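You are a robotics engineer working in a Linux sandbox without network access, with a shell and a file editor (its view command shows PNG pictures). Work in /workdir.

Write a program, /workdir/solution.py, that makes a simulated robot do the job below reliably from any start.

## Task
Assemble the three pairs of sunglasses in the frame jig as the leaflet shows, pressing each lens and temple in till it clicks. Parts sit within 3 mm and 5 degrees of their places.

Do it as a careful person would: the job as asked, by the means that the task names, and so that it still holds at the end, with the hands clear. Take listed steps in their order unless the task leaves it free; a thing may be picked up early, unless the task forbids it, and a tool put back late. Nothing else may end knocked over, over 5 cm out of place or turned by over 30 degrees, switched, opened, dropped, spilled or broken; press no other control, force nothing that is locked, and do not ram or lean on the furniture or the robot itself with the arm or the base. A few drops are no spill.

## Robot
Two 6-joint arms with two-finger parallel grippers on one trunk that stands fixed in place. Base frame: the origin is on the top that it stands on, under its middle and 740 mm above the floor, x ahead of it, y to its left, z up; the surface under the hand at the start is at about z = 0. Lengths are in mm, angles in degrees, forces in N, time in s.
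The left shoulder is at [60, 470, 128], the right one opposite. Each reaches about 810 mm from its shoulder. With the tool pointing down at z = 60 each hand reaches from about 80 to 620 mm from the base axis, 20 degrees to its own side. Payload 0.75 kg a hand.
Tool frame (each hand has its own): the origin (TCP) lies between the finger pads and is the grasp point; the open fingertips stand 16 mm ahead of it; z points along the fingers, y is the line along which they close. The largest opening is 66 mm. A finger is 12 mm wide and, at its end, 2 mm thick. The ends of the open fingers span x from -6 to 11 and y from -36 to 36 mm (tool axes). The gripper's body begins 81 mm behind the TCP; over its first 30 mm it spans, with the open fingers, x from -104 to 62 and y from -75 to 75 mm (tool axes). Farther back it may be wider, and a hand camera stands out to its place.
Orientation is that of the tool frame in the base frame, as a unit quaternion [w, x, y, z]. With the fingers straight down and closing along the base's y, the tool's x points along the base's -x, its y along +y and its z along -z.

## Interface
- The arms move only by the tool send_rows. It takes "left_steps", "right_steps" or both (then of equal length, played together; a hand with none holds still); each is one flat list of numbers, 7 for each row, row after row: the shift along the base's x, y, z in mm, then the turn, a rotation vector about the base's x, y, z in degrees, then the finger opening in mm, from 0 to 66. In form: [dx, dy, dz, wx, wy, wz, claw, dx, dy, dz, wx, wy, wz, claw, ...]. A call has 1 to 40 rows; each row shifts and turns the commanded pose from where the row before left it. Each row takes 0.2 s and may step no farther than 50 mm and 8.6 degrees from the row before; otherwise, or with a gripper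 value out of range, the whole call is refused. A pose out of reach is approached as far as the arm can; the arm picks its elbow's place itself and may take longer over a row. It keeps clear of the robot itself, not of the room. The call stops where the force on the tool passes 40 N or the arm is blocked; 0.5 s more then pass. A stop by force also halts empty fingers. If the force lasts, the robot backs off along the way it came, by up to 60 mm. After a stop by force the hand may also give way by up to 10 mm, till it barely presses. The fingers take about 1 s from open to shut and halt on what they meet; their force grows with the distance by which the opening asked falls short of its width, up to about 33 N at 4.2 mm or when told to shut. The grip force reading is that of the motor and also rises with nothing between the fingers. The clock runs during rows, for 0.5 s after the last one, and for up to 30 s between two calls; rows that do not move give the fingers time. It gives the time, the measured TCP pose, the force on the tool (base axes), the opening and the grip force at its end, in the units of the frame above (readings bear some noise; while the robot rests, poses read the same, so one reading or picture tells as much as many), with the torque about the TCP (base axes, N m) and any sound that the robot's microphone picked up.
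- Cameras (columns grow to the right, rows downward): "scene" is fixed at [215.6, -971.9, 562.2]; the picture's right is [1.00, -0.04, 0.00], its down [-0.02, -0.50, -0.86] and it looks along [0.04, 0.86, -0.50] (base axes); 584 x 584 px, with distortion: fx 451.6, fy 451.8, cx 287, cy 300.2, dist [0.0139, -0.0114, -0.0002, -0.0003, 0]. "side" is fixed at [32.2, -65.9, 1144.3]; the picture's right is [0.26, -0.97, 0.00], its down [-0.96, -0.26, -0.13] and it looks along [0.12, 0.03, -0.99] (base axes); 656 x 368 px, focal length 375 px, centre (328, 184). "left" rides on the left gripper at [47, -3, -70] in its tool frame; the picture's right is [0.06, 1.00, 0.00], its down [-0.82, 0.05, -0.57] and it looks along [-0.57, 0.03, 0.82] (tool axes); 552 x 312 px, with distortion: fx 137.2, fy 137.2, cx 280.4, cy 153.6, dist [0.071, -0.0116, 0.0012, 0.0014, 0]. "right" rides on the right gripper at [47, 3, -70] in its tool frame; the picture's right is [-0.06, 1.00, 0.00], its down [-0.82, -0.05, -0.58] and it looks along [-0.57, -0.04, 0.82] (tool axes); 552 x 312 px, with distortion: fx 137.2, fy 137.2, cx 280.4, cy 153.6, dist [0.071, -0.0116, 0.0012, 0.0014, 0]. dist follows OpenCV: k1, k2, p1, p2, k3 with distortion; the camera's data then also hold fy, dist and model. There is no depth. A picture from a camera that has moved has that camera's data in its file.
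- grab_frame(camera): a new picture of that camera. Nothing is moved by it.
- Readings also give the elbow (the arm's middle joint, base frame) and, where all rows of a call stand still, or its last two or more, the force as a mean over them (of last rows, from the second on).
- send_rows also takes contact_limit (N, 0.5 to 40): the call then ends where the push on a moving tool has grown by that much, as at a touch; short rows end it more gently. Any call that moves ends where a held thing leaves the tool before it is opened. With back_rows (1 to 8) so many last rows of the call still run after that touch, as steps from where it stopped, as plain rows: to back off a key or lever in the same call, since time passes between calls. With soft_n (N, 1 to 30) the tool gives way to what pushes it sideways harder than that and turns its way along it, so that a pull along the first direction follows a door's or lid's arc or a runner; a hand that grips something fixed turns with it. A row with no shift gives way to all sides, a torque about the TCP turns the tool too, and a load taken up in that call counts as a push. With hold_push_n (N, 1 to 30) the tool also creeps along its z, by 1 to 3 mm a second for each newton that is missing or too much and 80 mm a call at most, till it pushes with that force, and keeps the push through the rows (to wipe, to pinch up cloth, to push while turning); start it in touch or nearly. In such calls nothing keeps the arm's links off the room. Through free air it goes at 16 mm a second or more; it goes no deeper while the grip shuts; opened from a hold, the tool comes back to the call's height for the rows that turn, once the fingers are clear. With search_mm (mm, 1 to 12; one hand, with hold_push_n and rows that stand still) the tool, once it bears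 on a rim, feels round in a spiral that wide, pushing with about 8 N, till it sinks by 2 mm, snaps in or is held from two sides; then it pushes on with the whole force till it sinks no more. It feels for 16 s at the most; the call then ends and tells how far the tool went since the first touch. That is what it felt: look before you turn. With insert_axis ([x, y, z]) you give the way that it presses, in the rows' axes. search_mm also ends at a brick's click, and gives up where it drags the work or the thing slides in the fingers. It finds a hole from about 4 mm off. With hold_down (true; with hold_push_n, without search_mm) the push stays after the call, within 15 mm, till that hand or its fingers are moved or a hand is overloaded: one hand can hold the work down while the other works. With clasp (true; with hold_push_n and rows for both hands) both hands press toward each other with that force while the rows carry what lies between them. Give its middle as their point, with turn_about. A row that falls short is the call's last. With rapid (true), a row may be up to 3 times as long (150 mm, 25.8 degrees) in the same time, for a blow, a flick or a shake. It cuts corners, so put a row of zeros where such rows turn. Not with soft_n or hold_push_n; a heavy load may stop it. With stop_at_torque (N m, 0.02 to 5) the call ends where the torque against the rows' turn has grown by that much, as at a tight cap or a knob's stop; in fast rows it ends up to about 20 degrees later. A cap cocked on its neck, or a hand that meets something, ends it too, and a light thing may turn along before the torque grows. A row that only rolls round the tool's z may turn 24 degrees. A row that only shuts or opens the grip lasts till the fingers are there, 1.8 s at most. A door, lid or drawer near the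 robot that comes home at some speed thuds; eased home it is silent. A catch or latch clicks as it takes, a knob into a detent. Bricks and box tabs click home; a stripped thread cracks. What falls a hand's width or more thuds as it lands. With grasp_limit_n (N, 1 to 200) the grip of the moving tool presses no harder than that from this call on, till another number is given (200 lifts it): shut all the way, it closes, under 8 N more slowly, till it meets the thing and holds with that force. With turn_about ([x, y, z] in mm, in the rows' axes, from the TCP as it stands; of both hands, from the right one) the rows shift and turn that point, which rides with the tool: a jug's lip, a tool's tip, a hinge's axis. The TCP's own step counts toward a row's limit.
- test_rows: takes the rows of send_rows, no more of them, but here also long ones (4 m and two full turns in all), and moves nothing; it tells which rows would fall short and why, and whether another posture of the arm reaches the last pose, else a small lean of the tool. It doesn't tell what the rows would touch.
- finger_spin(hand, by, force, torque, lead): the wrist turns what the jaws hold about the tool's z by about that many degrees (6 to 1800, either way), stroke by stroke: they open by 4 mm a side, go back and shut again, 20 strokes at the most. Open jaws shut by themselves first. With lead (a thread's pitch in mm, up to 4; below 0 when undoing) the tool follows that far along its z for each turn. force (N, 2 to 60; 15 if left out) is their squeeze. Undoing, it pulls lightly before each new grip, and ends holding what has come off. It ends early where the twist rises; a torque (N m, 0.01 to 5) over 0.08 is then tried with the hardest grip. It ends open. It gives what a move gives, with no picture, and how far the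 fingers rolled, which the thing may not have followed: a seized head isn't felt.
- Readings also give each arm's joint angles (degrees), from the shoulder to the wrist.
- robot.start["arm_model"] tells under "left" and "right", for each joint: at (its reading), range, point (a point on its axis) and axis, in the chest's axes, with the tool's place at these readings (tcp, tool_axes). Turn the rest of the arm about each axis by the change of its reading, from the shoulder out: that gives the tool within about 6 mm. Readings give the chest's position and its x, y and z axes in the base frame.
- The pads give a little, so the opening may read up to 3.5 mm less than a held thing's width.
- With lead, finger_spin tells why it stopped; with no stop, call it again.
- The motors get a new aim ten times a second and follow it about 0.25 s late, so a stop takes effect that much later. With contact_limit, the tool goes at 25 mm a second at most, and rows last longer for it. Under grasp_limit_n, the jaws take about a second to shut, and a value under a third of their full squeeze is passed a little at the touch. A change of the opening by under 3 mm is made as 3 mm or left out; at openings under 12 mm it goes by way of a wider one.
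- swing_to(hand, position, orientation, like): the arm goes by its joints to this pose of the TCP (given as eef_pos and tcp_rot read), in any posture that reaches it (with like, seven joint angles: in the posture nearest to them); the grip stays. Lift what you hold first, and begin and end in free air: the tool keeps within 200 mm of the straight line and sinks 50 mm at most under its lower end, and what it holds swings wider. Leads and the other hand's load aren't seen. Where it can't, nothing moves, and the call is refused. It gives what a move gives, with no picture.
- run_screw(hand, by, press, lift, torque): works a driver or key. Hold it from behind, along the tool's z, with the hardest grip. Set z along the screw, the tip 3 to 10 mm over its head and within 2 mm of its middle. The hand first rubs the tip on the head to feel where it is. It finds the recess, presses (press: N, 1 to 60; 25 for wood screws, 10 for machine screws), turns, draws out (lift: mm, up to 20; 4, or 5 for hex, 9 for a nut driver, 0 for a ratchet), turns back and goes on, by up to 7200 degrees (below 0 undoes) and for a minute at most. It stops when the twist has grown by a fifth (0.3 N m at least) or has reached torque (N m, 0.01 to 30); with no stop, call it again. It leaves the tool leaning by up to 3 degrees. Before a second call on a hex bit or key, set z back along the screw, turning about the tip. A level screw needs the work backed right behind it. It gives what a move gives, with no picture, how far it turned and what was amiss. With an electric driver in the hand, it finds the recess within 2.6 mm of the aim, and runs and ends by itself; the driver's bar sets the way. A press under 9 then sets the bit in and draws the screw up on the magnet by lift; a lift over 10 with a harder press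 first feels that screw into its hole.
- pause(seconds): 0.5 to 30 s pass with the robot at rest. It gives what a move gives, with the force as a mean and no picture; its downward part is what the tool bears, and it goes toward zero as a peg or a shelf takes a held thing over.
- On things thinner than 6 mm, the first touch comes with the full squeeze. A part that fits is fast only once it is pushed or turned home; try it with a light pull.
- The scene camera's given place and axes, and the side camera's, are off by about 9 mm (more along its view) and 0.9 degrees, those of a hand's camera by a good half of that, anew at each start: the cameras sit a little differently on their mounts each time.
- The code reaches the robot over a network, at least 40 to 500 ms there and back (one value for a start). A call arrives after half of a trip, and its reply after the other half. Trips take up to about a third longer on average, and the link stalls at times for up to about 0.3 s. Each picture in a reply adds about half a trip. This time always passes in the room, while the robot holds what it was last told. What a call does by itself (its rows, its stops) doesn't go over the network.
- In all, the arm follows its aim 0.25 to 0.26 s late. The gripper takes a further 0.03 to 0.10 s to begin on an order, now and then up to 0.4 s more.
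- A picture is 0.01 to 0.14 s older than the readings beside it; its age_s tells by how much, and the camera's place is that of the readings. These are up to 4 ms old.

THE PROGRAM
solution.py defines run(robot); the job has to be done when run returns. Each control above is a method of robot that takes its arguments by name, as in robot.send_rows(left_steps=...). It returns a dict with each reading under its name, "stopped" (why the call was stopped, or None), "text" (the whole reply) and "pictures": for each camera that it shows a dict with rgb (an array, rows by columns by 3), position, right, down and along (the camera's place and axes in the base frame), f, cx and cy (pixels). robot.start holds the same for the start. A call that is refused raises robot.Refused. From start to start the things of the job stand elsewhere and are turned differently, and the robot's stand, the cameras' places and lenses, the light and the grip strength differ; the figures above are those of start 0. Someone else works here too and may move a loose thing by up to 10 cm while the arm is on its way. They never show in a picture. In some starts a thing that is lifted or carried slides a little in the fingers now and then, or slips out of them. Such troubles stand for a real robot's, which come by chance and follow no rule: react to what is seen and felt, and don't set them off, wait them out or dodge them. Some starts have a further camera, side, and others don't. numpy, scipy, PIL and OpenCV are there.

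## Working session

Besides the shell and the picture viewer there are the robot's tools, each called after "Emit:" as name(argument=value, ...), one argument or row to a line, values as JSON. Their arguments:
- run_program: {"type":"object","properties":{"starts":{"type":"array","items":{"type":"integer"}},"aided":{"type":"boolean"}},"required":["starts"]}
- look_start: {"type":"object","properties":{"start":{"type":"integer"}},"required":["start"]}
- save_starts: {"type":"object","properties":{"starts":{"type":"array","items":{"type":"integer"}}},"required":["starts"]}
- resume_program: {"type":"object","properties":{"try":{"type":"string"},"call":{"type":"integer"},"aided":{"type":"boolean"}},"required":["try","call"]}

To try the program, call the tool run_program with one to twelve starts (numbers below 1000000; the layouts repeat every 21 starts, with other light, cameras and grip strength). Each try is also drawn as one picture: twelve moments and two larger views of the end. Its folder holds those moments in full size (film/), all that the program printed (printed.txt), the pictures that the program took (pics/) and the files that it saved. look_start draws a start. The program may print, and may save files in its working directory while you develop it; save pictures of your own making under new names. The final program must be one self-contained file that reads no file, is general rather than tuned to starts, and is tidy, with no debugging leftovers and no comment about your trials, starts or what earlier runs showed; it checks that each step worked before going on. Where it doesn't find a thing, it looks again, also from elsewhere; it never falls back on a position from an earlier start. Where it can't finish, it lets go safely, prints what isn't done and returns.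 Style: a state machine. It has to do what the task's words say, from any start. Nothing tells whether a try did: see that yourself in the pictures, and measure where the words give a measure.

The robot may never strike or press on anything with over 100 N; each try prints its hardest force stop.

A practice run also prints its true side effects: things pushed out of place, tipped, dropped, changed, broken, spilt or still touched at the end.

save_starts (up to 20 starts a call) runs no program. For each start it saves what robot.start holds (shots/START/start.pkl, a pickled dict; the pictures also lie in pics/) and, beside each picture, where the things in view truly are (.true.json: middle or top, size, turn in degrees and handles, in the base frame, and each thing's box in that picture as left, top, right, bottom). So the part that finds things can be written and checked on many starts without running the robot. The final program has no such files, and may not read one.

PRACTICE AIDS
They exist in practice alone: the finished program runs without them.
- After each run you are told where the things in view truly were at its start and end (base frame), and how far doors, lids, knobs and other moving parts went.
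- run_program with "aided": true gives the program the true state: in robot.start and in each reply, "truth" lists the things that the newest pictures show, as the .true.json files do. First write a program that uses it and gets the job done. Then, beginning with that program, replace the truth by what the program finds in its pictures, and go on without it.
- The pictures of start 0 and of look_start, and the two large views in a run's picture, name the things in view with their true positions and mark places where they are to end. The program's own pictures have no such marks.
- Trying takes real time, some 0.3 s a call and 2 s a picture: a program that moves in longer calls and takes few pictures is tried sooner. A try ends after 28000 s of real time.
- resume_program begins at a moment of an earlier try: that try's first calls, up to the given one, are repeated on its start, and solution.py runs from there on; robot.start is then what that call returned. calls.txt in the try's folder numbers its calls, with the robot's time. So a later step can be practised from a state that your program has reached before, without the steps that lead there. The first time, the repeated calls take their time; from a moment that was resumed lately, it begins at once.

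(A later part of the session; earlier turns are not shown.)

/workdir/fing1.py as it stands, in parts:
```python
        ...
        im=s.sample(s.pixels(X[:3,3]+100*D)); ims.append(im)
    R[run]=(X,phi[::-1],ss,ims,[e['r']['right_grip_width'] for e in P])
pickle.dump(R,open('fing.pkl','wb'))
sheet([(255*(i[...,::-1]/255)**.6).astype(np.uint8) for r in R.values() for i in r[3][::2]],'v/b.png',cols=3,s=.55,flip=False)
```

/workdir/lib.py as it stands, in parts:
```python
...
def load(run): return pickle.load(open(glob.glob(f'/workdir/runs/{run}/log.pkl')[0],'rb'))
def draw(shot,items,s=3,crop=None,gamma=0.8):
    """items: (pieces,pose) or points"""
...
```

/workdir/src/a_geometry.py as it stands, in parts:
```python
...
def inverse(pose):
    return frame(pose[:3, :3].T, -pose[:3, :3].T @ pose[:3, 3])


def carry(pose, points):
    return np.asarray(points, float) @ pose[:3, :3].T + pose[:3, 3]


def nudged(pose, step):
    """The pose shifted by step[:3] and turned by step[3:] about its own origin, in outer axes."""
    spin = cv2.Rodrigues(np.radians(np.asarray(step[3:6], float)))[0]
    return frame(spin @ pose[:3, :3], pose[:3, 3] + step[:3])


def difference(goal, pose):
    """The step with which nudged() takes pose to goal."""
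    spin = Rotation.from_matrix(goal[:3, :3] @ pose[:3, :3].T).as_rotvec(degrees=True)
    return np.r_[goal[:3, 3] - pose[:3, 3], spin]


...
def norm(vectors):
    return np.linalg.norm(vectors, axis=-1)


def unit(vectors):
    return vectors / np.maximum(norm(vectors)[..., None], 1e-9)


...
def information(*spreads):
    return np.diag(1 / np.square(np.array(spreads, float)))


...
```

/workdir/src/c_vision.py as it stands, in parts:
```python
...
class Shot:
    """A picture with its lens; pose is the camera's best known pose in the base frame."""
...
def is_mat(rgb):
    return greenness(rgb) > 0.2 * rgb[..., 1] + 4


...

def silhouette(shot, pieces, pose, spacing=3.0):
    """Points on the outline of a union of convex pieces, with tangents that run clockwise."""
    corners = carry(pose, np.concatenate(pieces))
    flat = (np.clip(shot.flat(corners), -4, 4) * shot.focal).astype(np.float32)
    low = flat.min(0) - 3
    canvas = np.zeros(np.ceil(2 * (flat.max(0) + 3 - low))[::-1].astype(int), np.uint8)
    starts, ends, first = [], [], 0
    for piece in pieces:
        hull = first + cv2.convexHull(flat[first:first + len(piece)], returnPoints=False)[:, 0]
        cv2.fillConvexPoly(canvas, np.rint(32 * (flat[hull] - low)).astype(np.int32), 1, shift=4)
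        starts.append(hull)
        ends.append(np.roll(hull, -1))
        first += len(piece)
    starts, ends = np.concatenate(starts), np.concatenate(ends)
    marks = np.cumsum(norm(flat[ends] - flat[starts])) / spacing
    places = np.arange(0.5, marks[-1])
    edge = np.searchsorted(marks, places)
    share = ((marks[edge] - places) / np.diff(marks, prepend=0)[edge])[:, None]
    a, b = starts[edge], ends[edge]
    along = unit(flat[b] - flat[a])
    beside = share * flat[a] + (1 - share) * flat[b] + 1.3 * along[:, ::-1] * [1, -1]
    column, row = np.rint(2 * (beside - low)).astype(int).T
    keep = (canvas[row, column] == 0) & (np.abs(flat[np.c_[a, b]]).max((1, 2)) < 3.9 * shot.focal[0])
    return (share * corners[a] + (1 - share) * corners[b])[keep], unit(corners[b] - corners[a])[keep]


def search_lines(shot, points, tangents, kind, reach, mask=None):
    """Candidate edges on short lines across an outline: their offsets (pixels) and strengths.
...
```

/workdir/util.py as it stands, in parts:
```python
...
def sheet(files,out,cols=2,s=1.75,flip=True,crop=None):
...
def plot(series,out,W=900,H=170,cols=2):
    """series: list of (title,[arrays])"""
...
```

View /workdir/v/b.png

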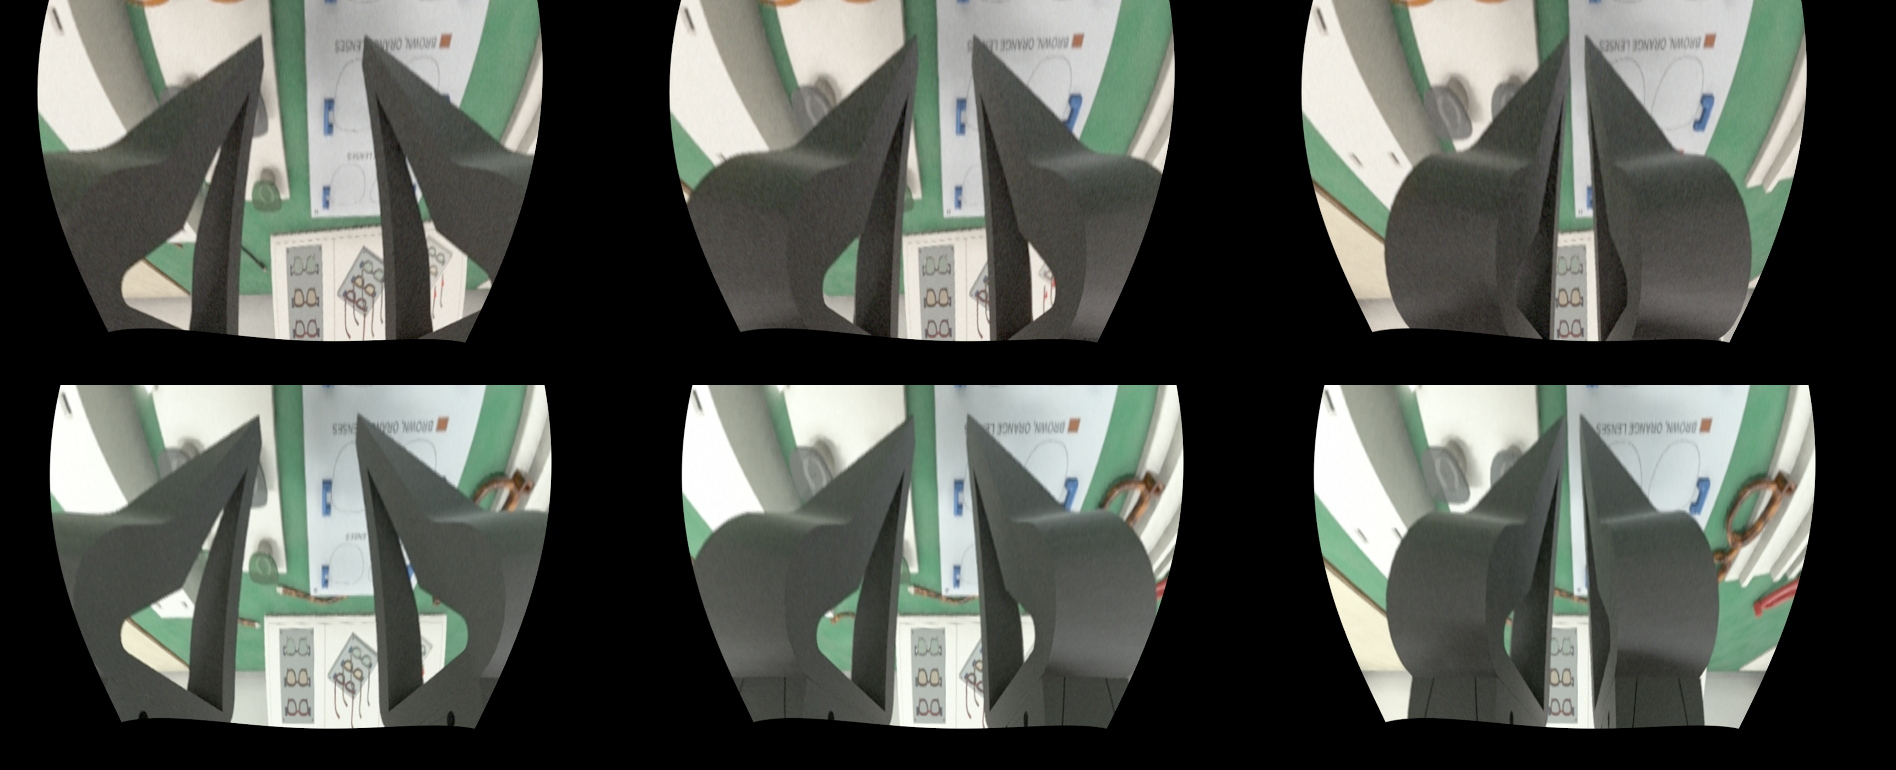

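```bash
cd /workdir; cat > fing2.py <<'E'
from lib import *
R=pickle.load(open('fing.pkl','rb'))
ser={k:[] for k in ('in x','in y','out x','out y')}
for run,(X,phi,ss,ims,ws) in R.items():
    c=X[:3,3]
    res={}
    for row in range(40,600,10):
        obs={}
        for im,w in zip(ims,ws):
            line=im[row-1:row+2].mean(0); g=line[:,1]; valid=line.sum(1)>3
            thr=(100 if run=='5' else 125)
            dark=(g<thr)&~is_mat(line)&valid
            mid=np.argmin(abs(ss+c[1]/60))
            if w<5: continue
            for side in (-1,1):
                i=mid
                while 0<i<len(ss)-1 and not dark[i]: i+=side
                if not 10<i<len(ss)-10: continue
                def sub(i,d):
                    a=line[i-6*d]; b=line[i+6*d]; t=((line[i-6*d:i+6*d+d:d]-b)@(a-b))/((a-b)@(a-b)); 
                    return ss[i-6*d]+d*0.004*(t.sum()-0.5), np.linalg.norm(a-b)
                s,k=sub(i,side)
                if k>40: obs.setdefault(('in',side),[]).append((w,s))
                j=np.where(dark)[0]; 
                # outer: last dark run
                i2=i; gap=0
                while 0<i2<len(ss)-1 and (dark[i2] or (row>250 and dark[i2:i2+side*260 if i2+side*260>0 else None:side].sum()>40)): i2+=side
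                if 10<i2<len(ss)-10 and valid[i2+8*side]:
                    s,k=sub(i2,-side)
                    if k>30: obs.setdefault(('out',side),[]).append((w,s))
        for k,o in obs.items():
            o=np.array(o)
            if len(o)<3: continue
            A=np.c_[o[:,1],-np.ones(len(o))*k[1]]; b=k[1]*o[:,0]/2-c[1]
            (r,y),*_=np.linalg.lstsq(A,b,rcond=None); e=np.abs(A@[r,y]-b).max()
            if e<0.35: res.setdefault(k,[]).append((c[0]+r*np.sin(phi[row]),y,c[2]+r*np.cos(phi[row]),e))
    for k,v in res.items():
        v=np.array(v); ser[k[0]+' x'].append((v[:,2],v[:,0])); ser[k[0]+' y'].append((v[:,2],v[:,1]))
        if k[1]==1: print(run,k);print(v[::2].T)
plot(list(ser.items()),'v/a.png',H=450)
E
python fing2.py
```

```text
5 ('in', 1)
[[  7.62   0.13  -2.36  -4.18  -9.88 -11.1  -12.09 -12.94 -15.97 -17.01 -19.15 -21.03]
 [  0.75   0.86   1.17   1.64   3.34   3.67   3.98   4.16   4.9    5.17   5.89   6.27]
 [ 16.71  17.14  15.03   9.33  -4.57  -7.33 -10.2  -13.08 -22.44 -24.88 -29.66 -33.11]
 [  0.19   0.13   0.13   0.14   0.1    0.15   0.2    0.12   0.1    0.14   0.1    0.15]]
5 ('out', 1)
[[  8.86  12.36  13.43  14.53  14.81  27.01]
 [  4.3   12.01  14.85  17.1   19.72  25.21]
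 [ 14.29  -3.14  -9.19 -14.6  -18.35 -44.06]
 [  0.06   0.2    0.09   0.17   0.24   0.27]]
20 ('in', 1)
[[  7.12 -10.68 -11.75 -14.13 -16.52 -20.19]
 [ -0.22   2.55   2.86   3.5    4.16   5.25]
 [ 16.91  -6.18  -9.26 -16.66 -25.08 -32.25]
 [  0.06   0.19   0.21   0.19   0.19   0.13]]
20 ('out', 1)
[[10.61 12.57]
 [ 3.56 10.53]
 [ 9.79 -2.93]
 [ 0.08  0.22]]
```

View /workdir/v/a.png

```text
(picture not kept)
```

```bash
cd /workdir; python - <<'E'
import re
s=open('src/c_vision.py').read()
s=s.replace('''def silhouette(shot, pieces, pose, spacing=3.0):
    """Points on the outline of a union of convex pieces, with tangents that run clockwise."""
    corners = carry(pose, np.concatenate(pieces))
''','''def outline_edges(shot, pieces, corners, spacing):
    """Places on the outline of a union of convex pieces: two corners each and the first one's share."""
''').replace('''    return (share * corners[a] + (1 - share) * corners[b])[keep], unit(corners[b] - corners[a])[keep]
''','''    return a[keep], b[keep], share[keep]


def silhouette(shot, pieces, pose, spacing=3.0):
    """Points on the outline of a union of convex pieces, with tangents that run clockwise."""
    corners = carry(pose, np.concatenate(pieces))
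    a, b, share = outline_edges(shot, pieces, corners, spacing)
    return share * corners[a] + (1 - share) * corners[b], unit(corners[b] - corners[a])
''')
open('src/c_vision.py','w').write(s)
E
cat > ba.py <<'E'
from lib import *
def adjust(build,x,sx,obs,poses,priors,widths=(3,2,1.5,1,1,.7,.7),kind='dark',spacing=2.0,swell=None,verbose=True,reg=None):
    """obs: (shot,pose index,extra,swell index); build(x,extra)->pieces"""
    x=np.array(x,float); x0=x.copy(); n=len(x); P0=[p.copy() for p in poses]; poses=[p.copy() for p in poses]
    ns=max(o[3] for o in obs)+1; N=n+6*len(poses)+ns; sw=np.zeros(ns)
    for width in widths:
        cache={}; rows=[]
        for shot,k,extra,si in obs:
            if extra not in cache:
                pcs=build(x,extra); c=np.concatenate(pcs)
                dc=np.stack([(np.concatenate(build(x+1e-3*e,extra))-c)/1e-3 for e in np.eye(n)],-1) if n else np.zeros((len(c),3,0))
                cache[extra]=pcs,c,dc
            pcs,c,dc=cache[extra]; T=poses[k]; cw=carry(T,c)
            a,b,sh=outline_edges(shot,pcs,cw,spacing); pts=sh*cw[a]+(1-sh)*cw[b]
            g=search_lines(shot,pts,unit(cw[b]-cw[a]),kind,np.ceil(2.2*width+.4)) if len(pts) else None
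            if g is None: continue
            idx=cKDTree(pts).query(g[0])[1]
            dp=sh[idx,:,None]*dc[a[idx]]+(1-sh[idx,:,None])*dc[b[idx]]
            J=np.c_[np.einsum('ni,nij->nj',g[1]@T[:3,:3],dp),g[1],np.radians(np.cross(g[0]-T[:3,3],g[1])),np.ones(len(idx))]
            rows.append((np.r_[np.arange(n),n+6*k+np.arange(6),N-ns+si],J,g[2],g[3]))
        pull=np.zeros((N,N)); goal=np.zeros(N)
        pull[:n,:n]=np.diag(1/np.square(sx*np.ones(n))); goal[:n]=x0-x
        for k in range(len(poses)):
            s=slice(n+6*k,n+6*k+6); pull[s,s]=priors[k]; goal[s]=difference(P0[k],poses[k])
        pull[N-ns:,N-ns:]=np.eye(ns)/(swell or .3)**2
        step=np.zeros(N); step[N-ns:]=sw
        for it in range(4):
            H=pull.copy(); r=pull@goal; sc=[]; er=[]
            if reg is not None: H[:n,:n]+=reg.T@reg; r[:n]-=reg.T@reg@x
            for cols,J,off,st in rows:
                near=st*np.exp(-.5*((off-(J@step[cols])[:,None])/width)**2); tot=near.sum(1); tg=(near*off).sum(1)/(tot+1e-9); f=tot/(tot+.15)
                W=J.T*(f/width**2); H[np.ix_(cols,cols)]+=W@J; r[cols]+=W@tg; sc.append(np.minimum(f/.8,1).mean()); er.append((tg-J@step[cols])[f>.5])
            step=np.linalg.solve(H,r)
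        x+=step[:n]; sw=step[N-ns:]
        poses=[nudged(p,step[n+6*k:]) for k,p in enumerate(poses)]
        if verbose: print(width,'score',np.mean(sc).round(3),'mad',np.median(abs(np.concatenate(er))).round(3),'swell',sw)
    return x,poses,np.sqrt(np.diag(np.linalg.inv(H)))[:n]
E
cat > fing3.py <<'E'
from ba import *
cal=pickle.load(open('cal.pkl','rb'))
obs=[];keys=list(cal)
for k,key in enumerate(keys):
    X,V=cal[key][:2]; V=list(V)
    by={}
    for s,w in V: by.setdefault(round(w),[]).append(s)
    V=[(s,w) for w,S in by.items() for s in S[::max(1,len(S)//5)][:5]]
    if key[1]=='right': V+=[(Shot(e['pic']),round(e['r']['right_grip_width'])) for e in load(key[0].replace('005','006')) if e['kind']=='pic']
    for s,w in V:
        s.pose=X; s.free[:]=0; s.free[2:-2,2:-2]=1; obs.append((s,k,w,k))
ang=np.radians([-75,-55,-35,-15,5,25,45,65,85])
def build(x,w):
    tip=[[x[0],x[3],x[2]],[x[1],x[3],x[2]],[x[0],x[4],x[2]],[x[1],x[4],x[2]]]
    blade=np.array(tip+[[x[5],x[6],-45],[x[7],x[6],-45],[x[8],x[9],-25],[-15,x[9],-25]])
    r=x[10:19]; prof=np.c_[10+r*np.cos(ang),-52+r*np.sin(ang)]
    sh=np.r_[np.c_[prof[:,0],x[19]+x[21]*(prof[:,1]+52)+x[22]*(prof[:,0]-20),prof[:,1]],np.c_[prof[:,0],np.full(9,x[20]),prof[:,1]],[[-25,x[23],-75],[-25,x[23],-45],[10,x[23],-75]]]
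    return [(p+[0,w/2,0])*[1,s,1] for s in (1,-1) for p in (blade,sh)]
x=np.r_[-2,8,17,.3,2,-25,7,18,16,22,[18]*9,26.5,10,0,0,7]
x,poses,sd=adjust(build,x,3,obs,[np.eye(4)]*4,[information(.3,.3,.3,.1,.1,2)]*4,widths=(8,6,4,3,2,1.5,1,1,.7,.7),spacing=4)
print(x,sd,sep='\n'); print(np.array([difference(p,np.eye(4)) for p in poses]))
pickle.dump((x,poses),open('fingx.pkl','wb'))
sel=[obs[i] for i in np.linspace(0,len(obs)-1,6).astype(int)]
sheet([draw(s,[(build(x,w),poses[k])],2,gamma=.6) for s,k,w,_ in sel],'v/a.png',2,.85,False)
E
time python fing3.py
```

```text
8 score 0.944 mad 1.344 swell [ 0.01 -0.09  0.28 -0.08]
6 score 0.94 mad 1.089 swell [ 0.08 -0.13  0.15 -0.36]
4 score 0.922 mad 0.8 swell [ 0.28  0.03  0.2  -0.27]
3 score 0.901 mad 0.65 swell [ 0.23 -0.08  0.   -0.33]
2 score 0.854 mad 0.484 swell [0.52 0.55 0.51 0.16]
1.5 score 0.825 mad 0.46 swell [0.83 0.74 0.71 0.48]
1 score 0.77 mad 0.398 swell [0.33 0.15 0.22 0.1 ]
1 score 0.772 mad 0.404 swell [-0.26 -0.38 -0.27 -0.41]
0.7 score 0.723 mad 0.353 swell [-0.59 -0.65 -0.44 -0.63]
0.7 score 0.728 mad 0.342 swell [-0.62 -0.61 -0.41 -0.61]
[ -0.78   9.64  17.08  -0.8    0.05 -22.52   5.34  29.31  17.14  21.35  14.4   18.    23.8   18.73  19.18  20.1   19.14  20.83  18.68  26.98   3.71  -0.26  -0.24   6.37]
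[0.1  0.11 0.11 0.08 0.13 0.09 0.05 0.07 0.08 0.07 2.81 3.   0.19 0.52 0.06 0.06 0.06 0.07 2.16 0.23 0.03 0.01 0.02 0.05]
[[-0.55 -0.3  -2.49 -0.09  0.    1.15]
 [ 0.24  0.94 -1.52 -0.09  0.08  0.15]
 [ 1.21  0.69 -2.53  0.13  0.05 -0.7 ]
 [ 0.05  0.01 -1.79  0.17  0.13 -0.05]]
real	0m3.474s
user	0m2.792s
sys	0m0.551s
```

View /workdir/v/a.png

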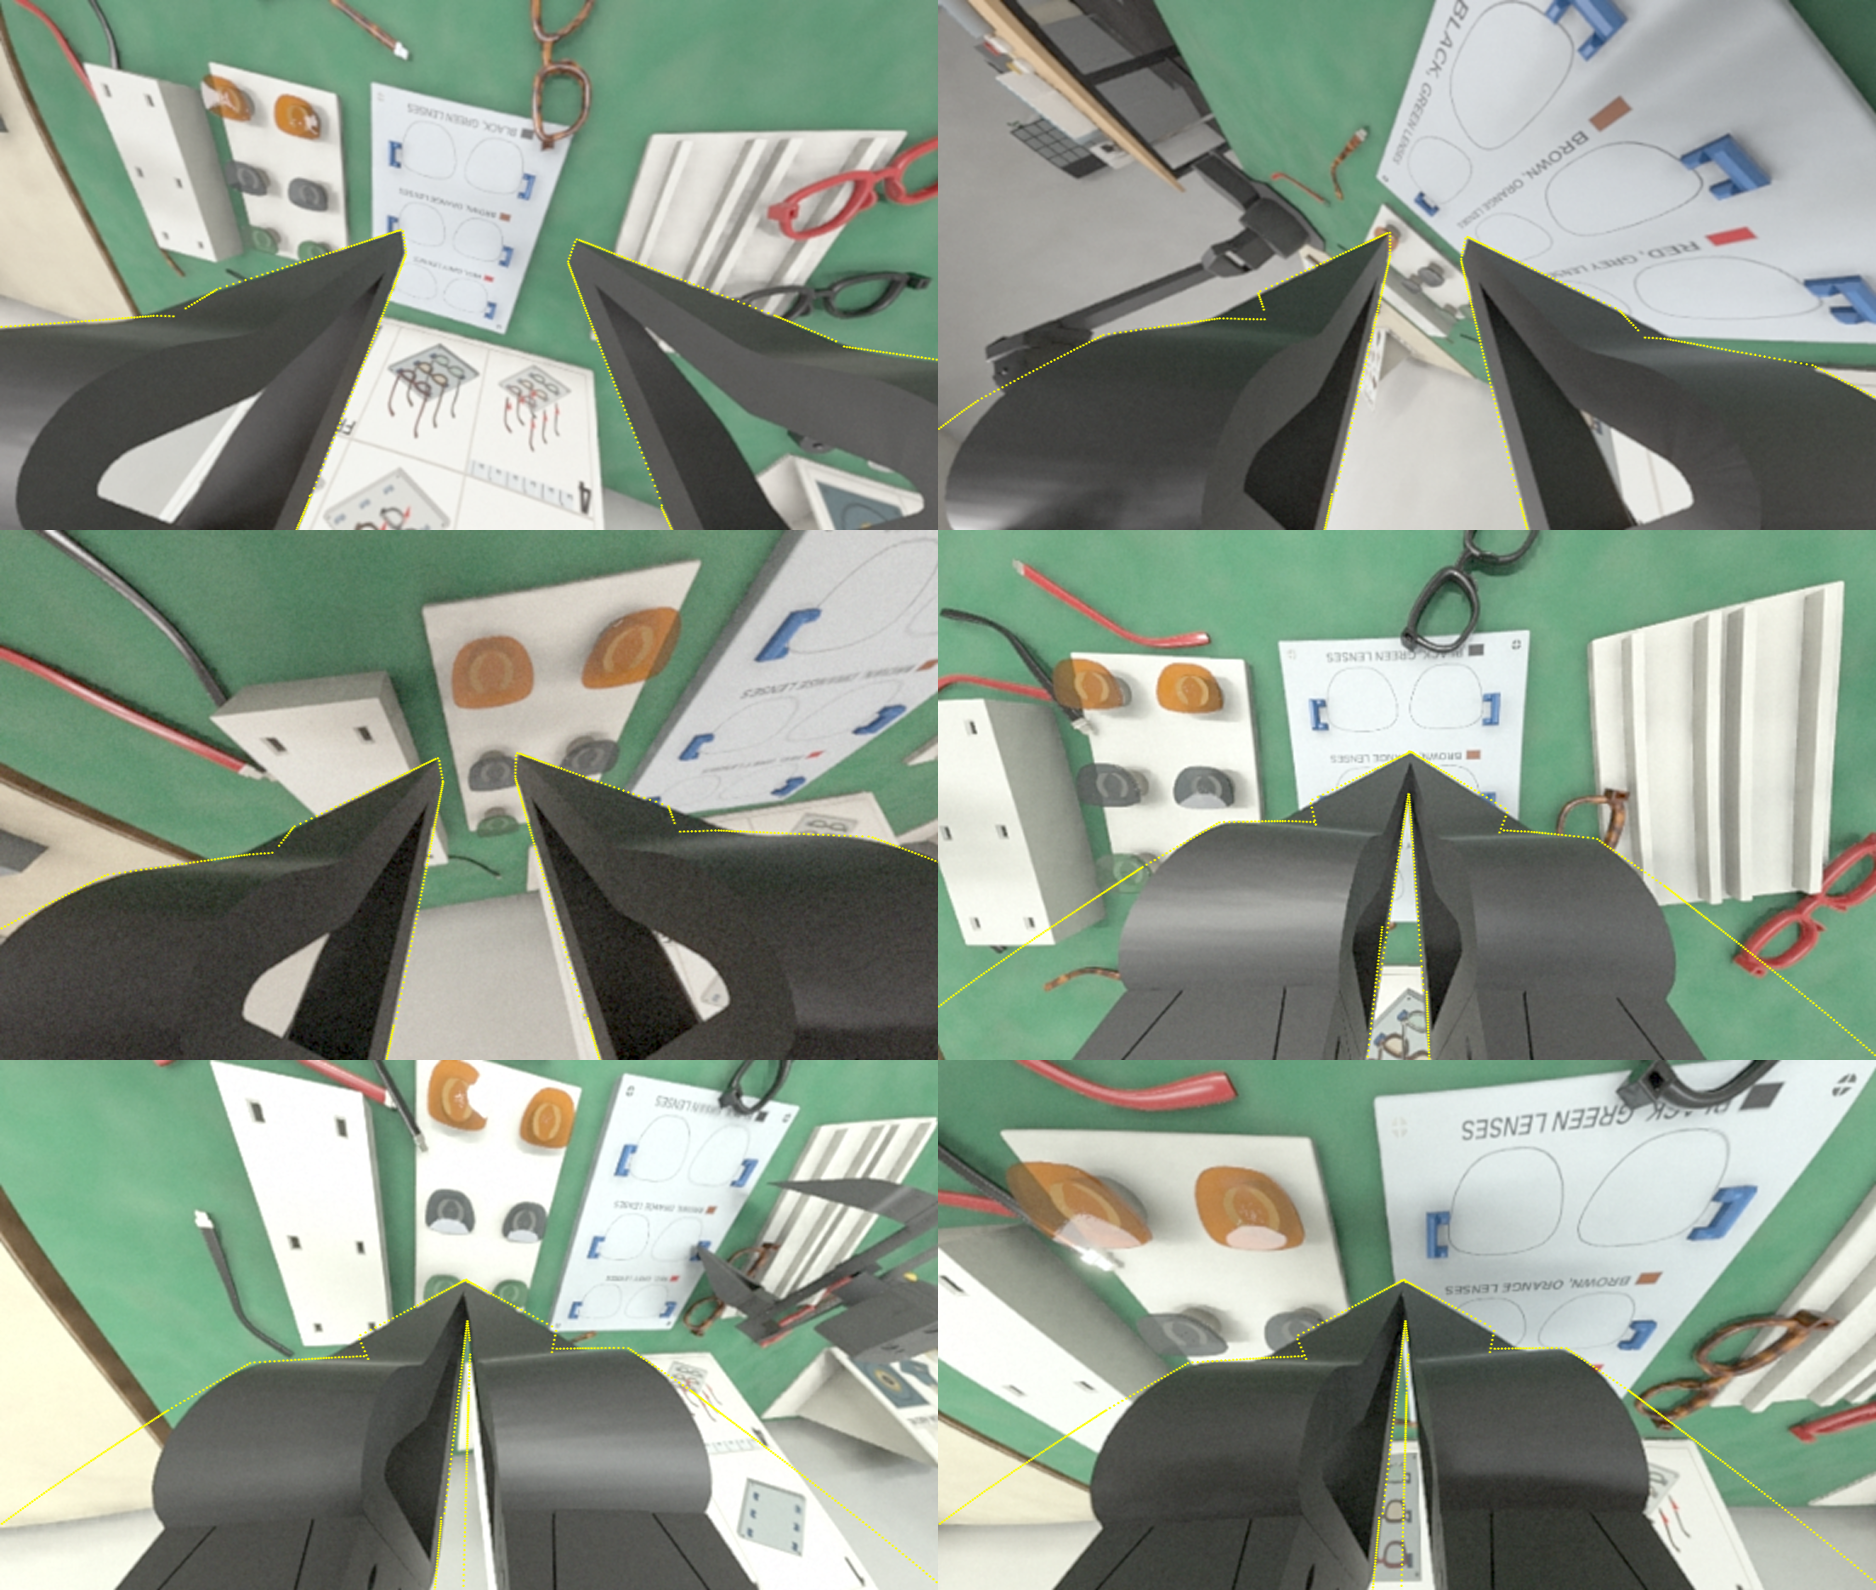

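```bash
cd /workdir; cat > fing2.py <<'E'
from lib import *
R=pickle.load(open('fing.pkl','rb'))
for run,(X,phi,ss,ims,ws) in R.items():
    c=X[:3,3]
    for row in list(range(200,300,20))+list(range(285,610,25)):
      out=[]
      for side in (-1,1):
        o=[]
        for im,w in zip(ims,ws):
            line=im[row-1:row+2].mean(0); g=line[:,1]; valid=line.sum(1)>3
            dark=(g<(85 if run=='5' else 125))&~is_mat(line)&valid
            dark=np.convolve(dark,np.ones(41),'same')>39
            j=np.where(dark)[0]
            i=(j.max()+19 if side>0 else j.min()-19)
            if not(10<i<len(ss)-10) or not valid[i+9*side]: continue
            o.append((w,ss[i]))
        o=np.array(o)
        if len(o)<3: out.append(np.zeros(4)); continue
        A=np.c_[o[:,1],-np.ones(len(o))*side]; b=side*o[:,0]/2-c[1]
        (r,y),*_=np.linalg.lstsq(A,b,rcond=None); e=np.abs(A@[r,y]-b).max()
        out.append([c[0]+r*np.sin(phi[row]),y,c[2]+r*np.cos(phi[row]),e])
      print(run,row,np.ravel(out))
E
python fing2.py
```

```text
5 200 [ 29.86  12.33 -40.7   14.52  18.4   19.72 -27.09   1.8 ]
5 220 [ 27.04  15.39 -39.04  12.82  18.47  21.84 -29.56   3.56]
5 240 [-26.39 107.7   14.52   8.48  17.91  23.54 -31.19   0.78]
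5 260 [ 20.25  21.04 -35.54   0.84  19.22  23.68 -34.55   0.64]
5 280 [ 27.57  19.64 -43.92   2.49  21.68  24.2  -38.63   1.03]
5 285 [ 26.52  23.51 -43.31   0.84  24.04  27.32 -41.13   0.72]
5 310 [ 27.7   23.61 -45.87   0.27  29.43  23.03 -47.27   0.08]
5 335 [ 28.54  22.86 -47.91   0.42  30.01  22.92 -48.99   0.23]
5 360 [ 28.9   22.46 -49.42   0.51  29.47  23.82 -49.8    0.29]
5 385 [ 29.69  21.21 -51.08   0.51  29.31  24.17 -50.86   0.4 ]
5 410 [ 29.6   21.06 -52.11   0.3    0.     0.     0.     0.  ]
5 435 [ 29.69  20.86 -53.18   1.01   0.     0.     0.     0.  ]
5 460 [ 28.83  21.39 -53.78   0.41   0.     0.     0.     0.  ]
5 485 [ 26.59  24.33 -53.88   0.08 102.52 -68.76 -83.64  14.6 ]
5 510 [ 27.64  21.67 -55.3    0.4  104.47 -69.59 -81.61  14.8 ]
5 535 [ 26.97  21.67 -56.09   0.34 105.46 -69.08 -79.19  15.28]
5 560 [ 25.95  21.93 -56.82   0.35   0.     0.     0.     0.  ]
5 585 [ 24.69  21.88 -57.58   0.4  109.03 -68.44 -74.59  16.38]
20 200 [-41.22 157.92  39.24  18.34  50.89 -15.71 -70.14  18.42]
20 220 [-65.16 193.32  58.51  12.    62.94 -40.96 -83.26  19.88]
20 240 [ 20.52  39.23 -38.38   3.98  66.25 -43.08 -85.57  14.99]
20 260 [ 23.62  33.35 -43.3    1.16  29.02  23.72 -48.49   1.07]
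20 280 [ 26.61  27.2  -47.57   0.27 -22.   118.76  -3.96   5.27]
20 285 [ 27.13  26.1  -48.37   0.31  -9.12  94.62 -16.41   5.05]
20 310 [ 27.56  25.07 -50.3    0.4   16.27  47.15 -41.19   4.65]
20 335 [ 28.66  22.79 -52.54   0.34  28.33  24.23 -52.3    0.47]
20 360 [ 28.39  22.64 -53.64   0.2   29.25  22.91 -54.22   0.5 ]
20 385 [ 28.2   22.39 -54.74   0.14   0.     0.     0.     0.  ]
20 410 [ 28.13  22.17 -55.87   1.11  27.9   23.27 -55.74   0.23]
20 435 [ 27.06  22.28 -56.46   0.3   27.24  23.35 -56.55   0.26]
20 460 [ 26.2   22.43 -57.21   0.3   26.18  23.67 -57.19   0.24]
20 485 [ 24.9   22.84 -57.82   0.32  25.09  23.82 -57.9    0.21]
20 510 [ 23.26  23.28 -58.41   0.3   24.27  23.29 -58.76   0.29]
20 535 [ 21.79  23.11 -59.18   0.32   0.     0.     0.     0.  ]
20 560 [ 22.02  22.72 -60.48   0.24  22.57  23.41 -60.61   0.23]
20 585 [ 21.76  23.04 -61.62   0.24  22.64  23.33 -61.8    0.33]
```

```bash
cd /workdir; python - <<'E'
s=open('fing3.py').read()
a=s.index('ang='); b=s.index('print(x,sd')
s=s[:a]+'''ang=np.radians([-50,-30,-10,10,30,50,70])
def build(x,w):
    tip=[[x[0],x[3],x[2]],[x[1],x[3],x[2]],[x[0],x[4],x[2]],[x[1],x[4],x[2]]]
    blade=np.array(tip+[[x[5],x[6],-66],[x[7],x[8],-66],[x[9],x[17],x[18]],[-15,x[17],-30],[20,x[17],-66]])
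    r=x[10:17]; prof=np.r_[np.c_[20+r*np.cos(ang),-51+r*np.sin(ang)],[[17,-33]]]
    sh=np.r_[np.c_[prof[:,0],np.full(8,x[17]),prof[:,1]],np.c_[prof[:,0],np.full(8,12),prof[:,1]]]
    base=box((0,x[19]),(12,x[17]),(-72,-55))
    return [(p+[0,w/2,0])*[1,s,1] for s in (1,-1) for p in (blade,sh,base)]
x=np.r_[-2,8,17,.3,2,-33,9.3,20,9.3,18,[8.8,8.8,9,9,9,9.5,12],22.8,-29,21.5]
x,poses,sd=adjust(build,x,1.5,obs,[np.eye(4)]*4,[information(.3,.3,.3,.1,.1,2)]*4,widths=(6,4,3,2,1.5,1,1,.7,.7,.5,.5),spacing=4,swell=.1)
'''+s[b:]
open('fing3.py','w').write(s)
E
python fing3.py
```

```text
6 score 0.901 mad 1.0 swell [-0.   -0.05  0.15 -0.08]
4 score 0.901 mad 0.689 swell [ 0.02 -0.06  0.11 -0.12]
3 score 0.897 mad 0.567 swell [ 0.   -0.08  0.1  -0.1 ]
2 score 0.894 mad 0.461 swell [ 0.06 -0.11  0.07 -0.03]
1.5 score 0.874 mad 0.434 swell [-0.01 -0.19 -0.02 -0.07]
1 score 0.797 mad 0.387 swell [-0.14 -0.24 -0.05 -0.12]
1 score 0.847 mad 0.386 swell [-0.08 -0.18  0.01 -0.07]
0.7 score 0.803 mad 0.362 swell [-0.33 -0.37 -0.16 -0.25]
0.7 score 0.761 mad 0.346 swell [-0.22 -0.26 -0.06 -0.15]
0.5 score 0.722 mad 0.3 swell [-0.18 -0.2  -0.   -0.1 ]
0.5 score 0.752 mad 0.305 swell [-0.25 -0.25 -0.06 -0.16]
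[  0.49  10.95  13.85  -0.53  -0.55 -27.11   6.89  20.     9.3   19.92  10.09  10.08   9.96   9.79   9.82   9.5   10.7   23.57 -35.79  22.71]
[0.06 0.06 0.08 0.09 0.03 0.07 0.02 1.5  1.5  0.03 0.03 0.03 0.03 0.02 0.02 1.5  0.02 0.01 0.05 0.03]
[[-1.65 -0.44  0.7  -0.12 -0.03  1.14]
 [-0.94  1.04  1.82  0.17  0.01  0.46]
 [ 0.05  0.64  0.82 -0.01 -0.02 -0.82]
 [-1.13  0.06  1.44  0.34 -0.01  0.11]]
```

View /workdir/v/a.png

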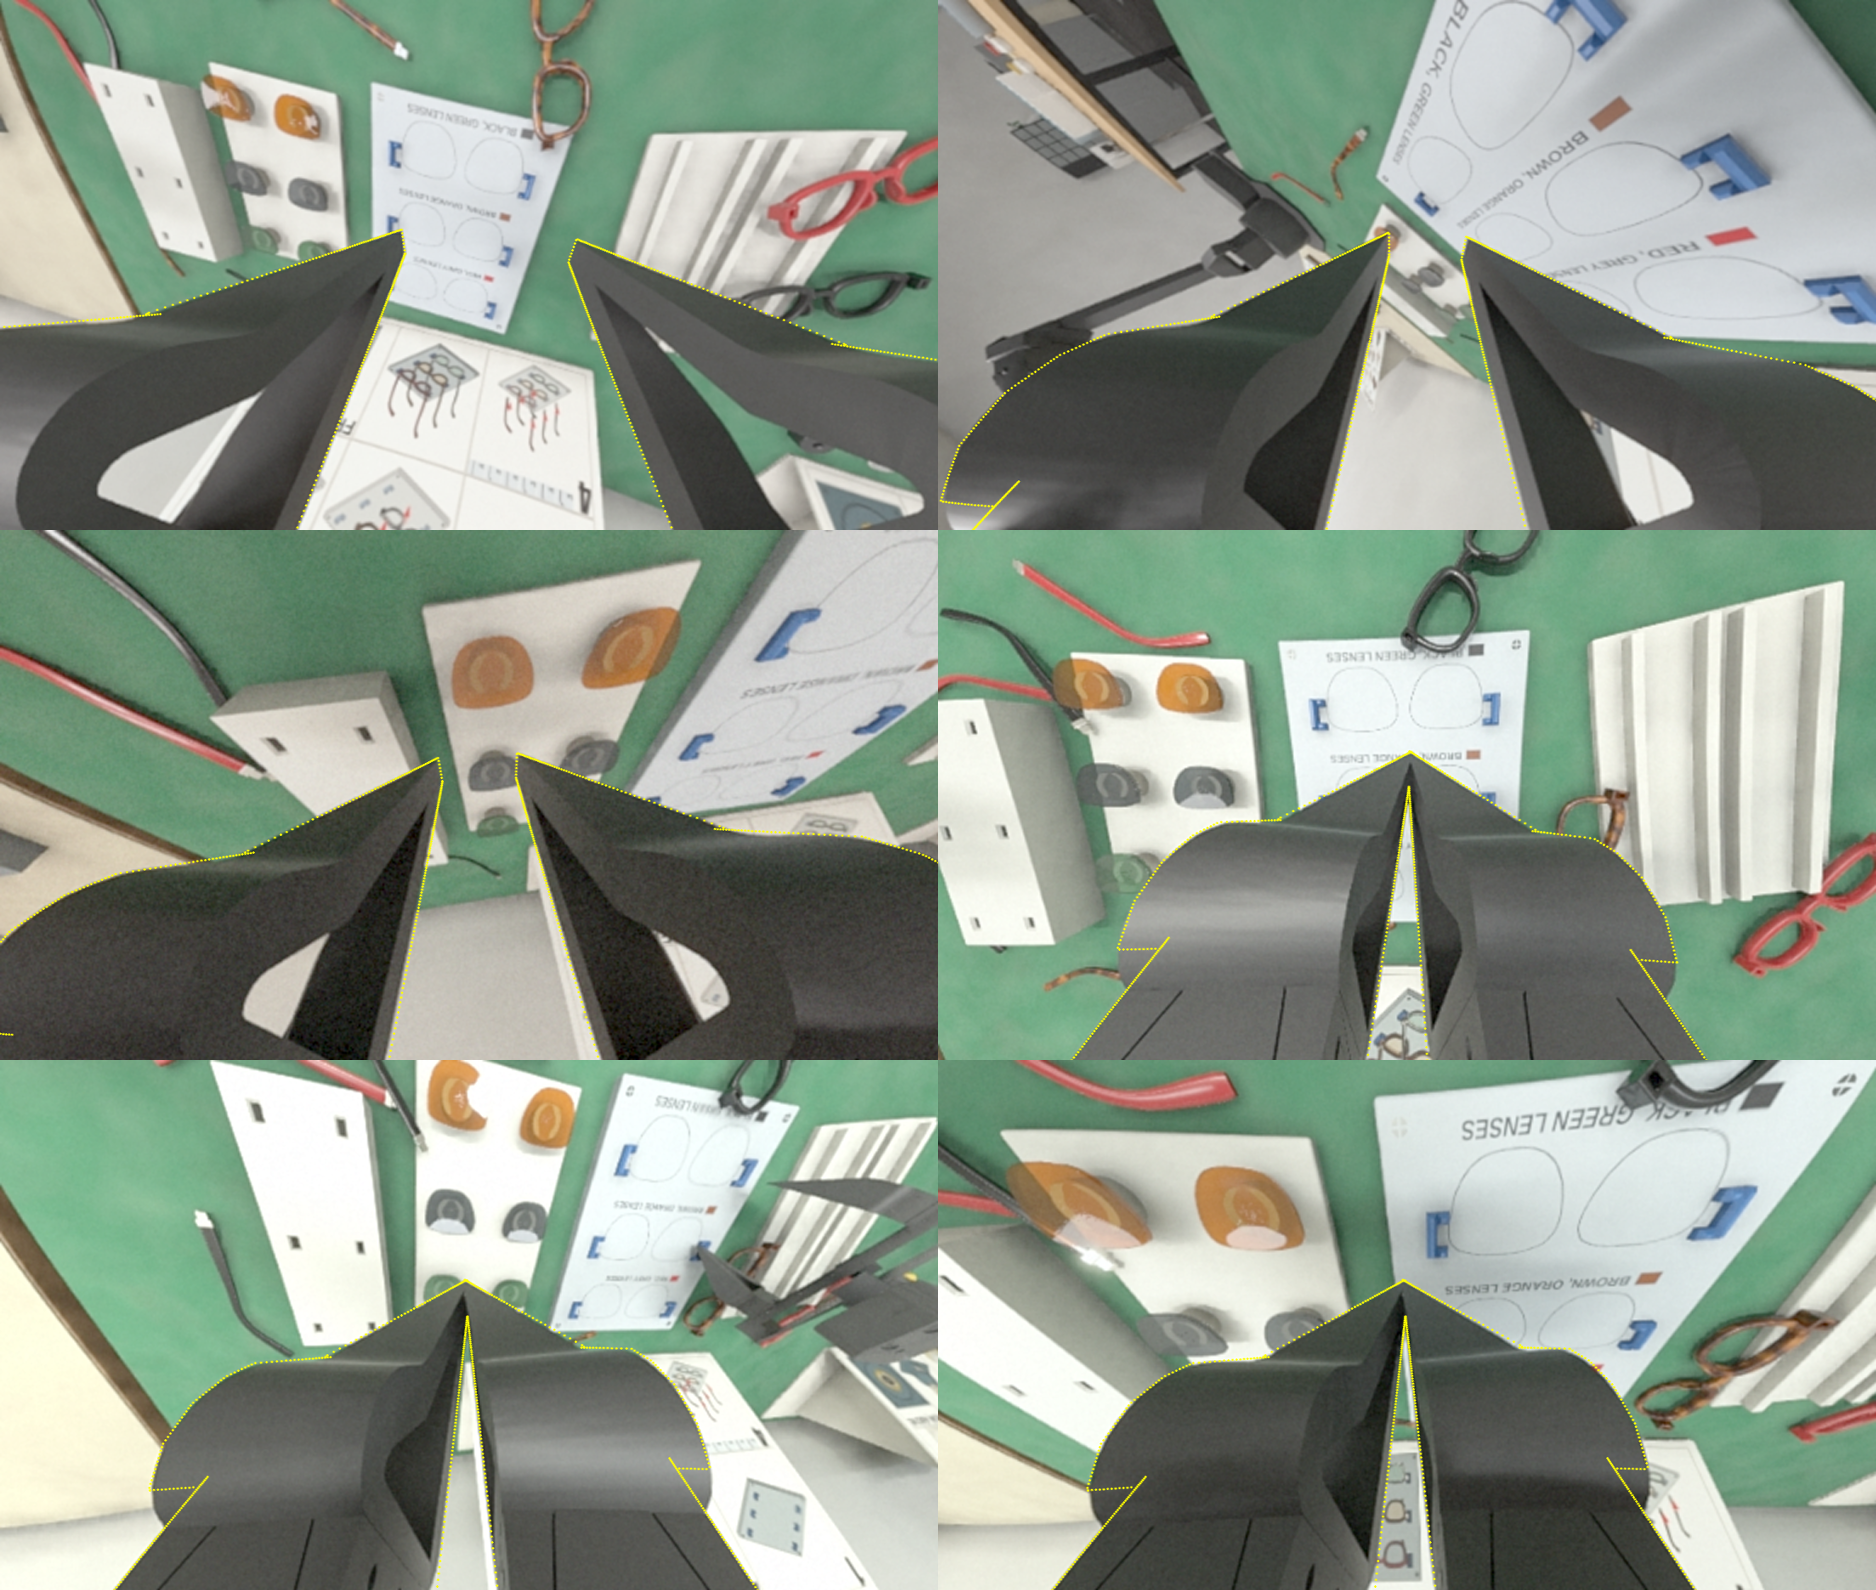

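```bash
cd /workdir; python - <<'E'
s=open('fing3.py').read()
a=s.index('ang='); b=s.index('print(x,sd')
s=s[:a]+'''ang=np.radians([-110,-85,-60,-40,-20,0,20,40,60])
def build(x,w):
    tip=[[x[0],x[3],x[2]],[x[1],x[3],x[2]],[x[0],x[4],x[2]],[x[1],x[4],x[2]]]
    blade=np.array(tip+[[x[5],x[6],-66],[x[7],x[6],-66],[x[8],x[9],x[10]],[-15,x[9],-30],[15,x[9],-66]])
    r=x[11:20]; prof=np.r_[np.c_[21+r*np.cos(ang),-51+r*np.sin(ang)],[[17,x[22]]]]
    sh=np.r_[np.c_[prof[:,0],np.full(10,x[20]),prof[:,1]],np.c_[prof[:,0],np.full(10,12),prof[:,1]]]
    base=box((0,x[21]),(12,x[20]),(-72,-55))
    return [(p+[0,w/2,0])*[1,s,1] for s in (1,-1) for p in (blade,sh,base)]
x=np.r_[-1.5,9,16,0,1,-29,7.5,15,18.5,23.3,-34,[9,8,8,8,8,8,8,8.3,9.5],23.3,21.5,-33]
x,poses,sd=adjust(build,x,3,obs,[np.eye(4)]*4,[information(.3,.3,.3,.1,.1,2)]*4,widths=(6,4,3,2,1.5,1,1,.7,.7,.5,.5,.5,.5),spacing=4,swell=.1)
'''+s[b:]
s+='''
ser=[]
for s,k,w,_ in [obs[i] for i in np.linspace(0,len(obs)-1,10).astype(int)]:
    pts,tn=silhouette(s,build(x,w),poses[k]); g=search_lines(s,pts,tn,'dark',3)
    o=g[2][np.arange(len(g[0])),g[3].argmax(1)]; ok=g[3].max(1)>.6; P=carry(inverse(poses[k]),g[0])
    inner=abs(P[:,1])-w/2<0.5+0.11*(17-P[:,2])
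    ser.append((f'{k} {w}',[(P[m,2][np.argsort(P[m,2])],o[m][np.argsort(P[m,2])]) for m in [ok&(inner==i)&(P[:,1]*sd>0) for i in (1,0) for sd in (1,-1)] if m.sum()>1]))
plot(ser,'v/b.png')
'''
open('fing3.py','w').write(s)
E
python fing3.py
```

```text
6 score 0.967 mad 0.905 swell [ 0.   -0.04  0.13 -0.11]
4 score 0.966 mad 0.608 swell [ 0.03 -0.06  0.11 -0.14]
3 score 0.959 mad 0.519 swell [ 0.02 -0.08  0.09 -0.12]
2 score 0.948 mad 0.441 swell [ 0.03 -0.13  0.03 -0.09]
1.5 score 0.934 mad 0.407 swell [-0.1  -0.24 -0.06 -0.14]
1 score 0.907 mad 0.379 swell [-0.22 -0.28 -0.09 -0.16]
1 score 0.865 mad 0.36 swell [-0.2  -0.26 -0.07 -0.16]
0.7 score 0.828 mad 0.332 swell [-0.27 -0.3  -0.09 -0.19]
0.7 score 0.83 mad 0.329 swell [-0.25 -0.28 -0.09 -0.18]
0.5 score 0.771 mad 0.289 swell [-0.26 -0.28 -0.08 -0.18]
0.5 score 0.773 mad 0.287 swell [-0.29 -0.31 -0.11 -0.21]
0.5 score 0.777 mad 0.286 swell [-0.28 -0.3  -0.1  -0.19]
0.5 score 0.777 mad 0.285 swell [-0.29 -0.3  -0.1  -0.19]
[ -0.43   9.61  14.49  -0.6    0.59 -28.35   6.95  37.3   19.67  21.7  -34.63   9.     8.74   8.37   8.1    7.97   7.96   8.16   8.6    9.16  23.48  21.92 -34.14]
[0.08 0.08 0.08 0.03 0.08 0.06 0.01 0.04 0.05 0.03 0.06 3.   0.03 0.03 0.04 0.04 0.04 0.03 0.03 0.03 0.01 0.04 0.05]
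[[-0.7  -0.42 -0.11 -0.12 -0.03  1.14]
 [ 0.    1.06  1.01  0.17  0.01  0.46]
 [ 1.02  0.63  0.01  0.    0.01 -0.86]
 [-0.18  0.13  0.57  0.32 -0.    0.09]]
```

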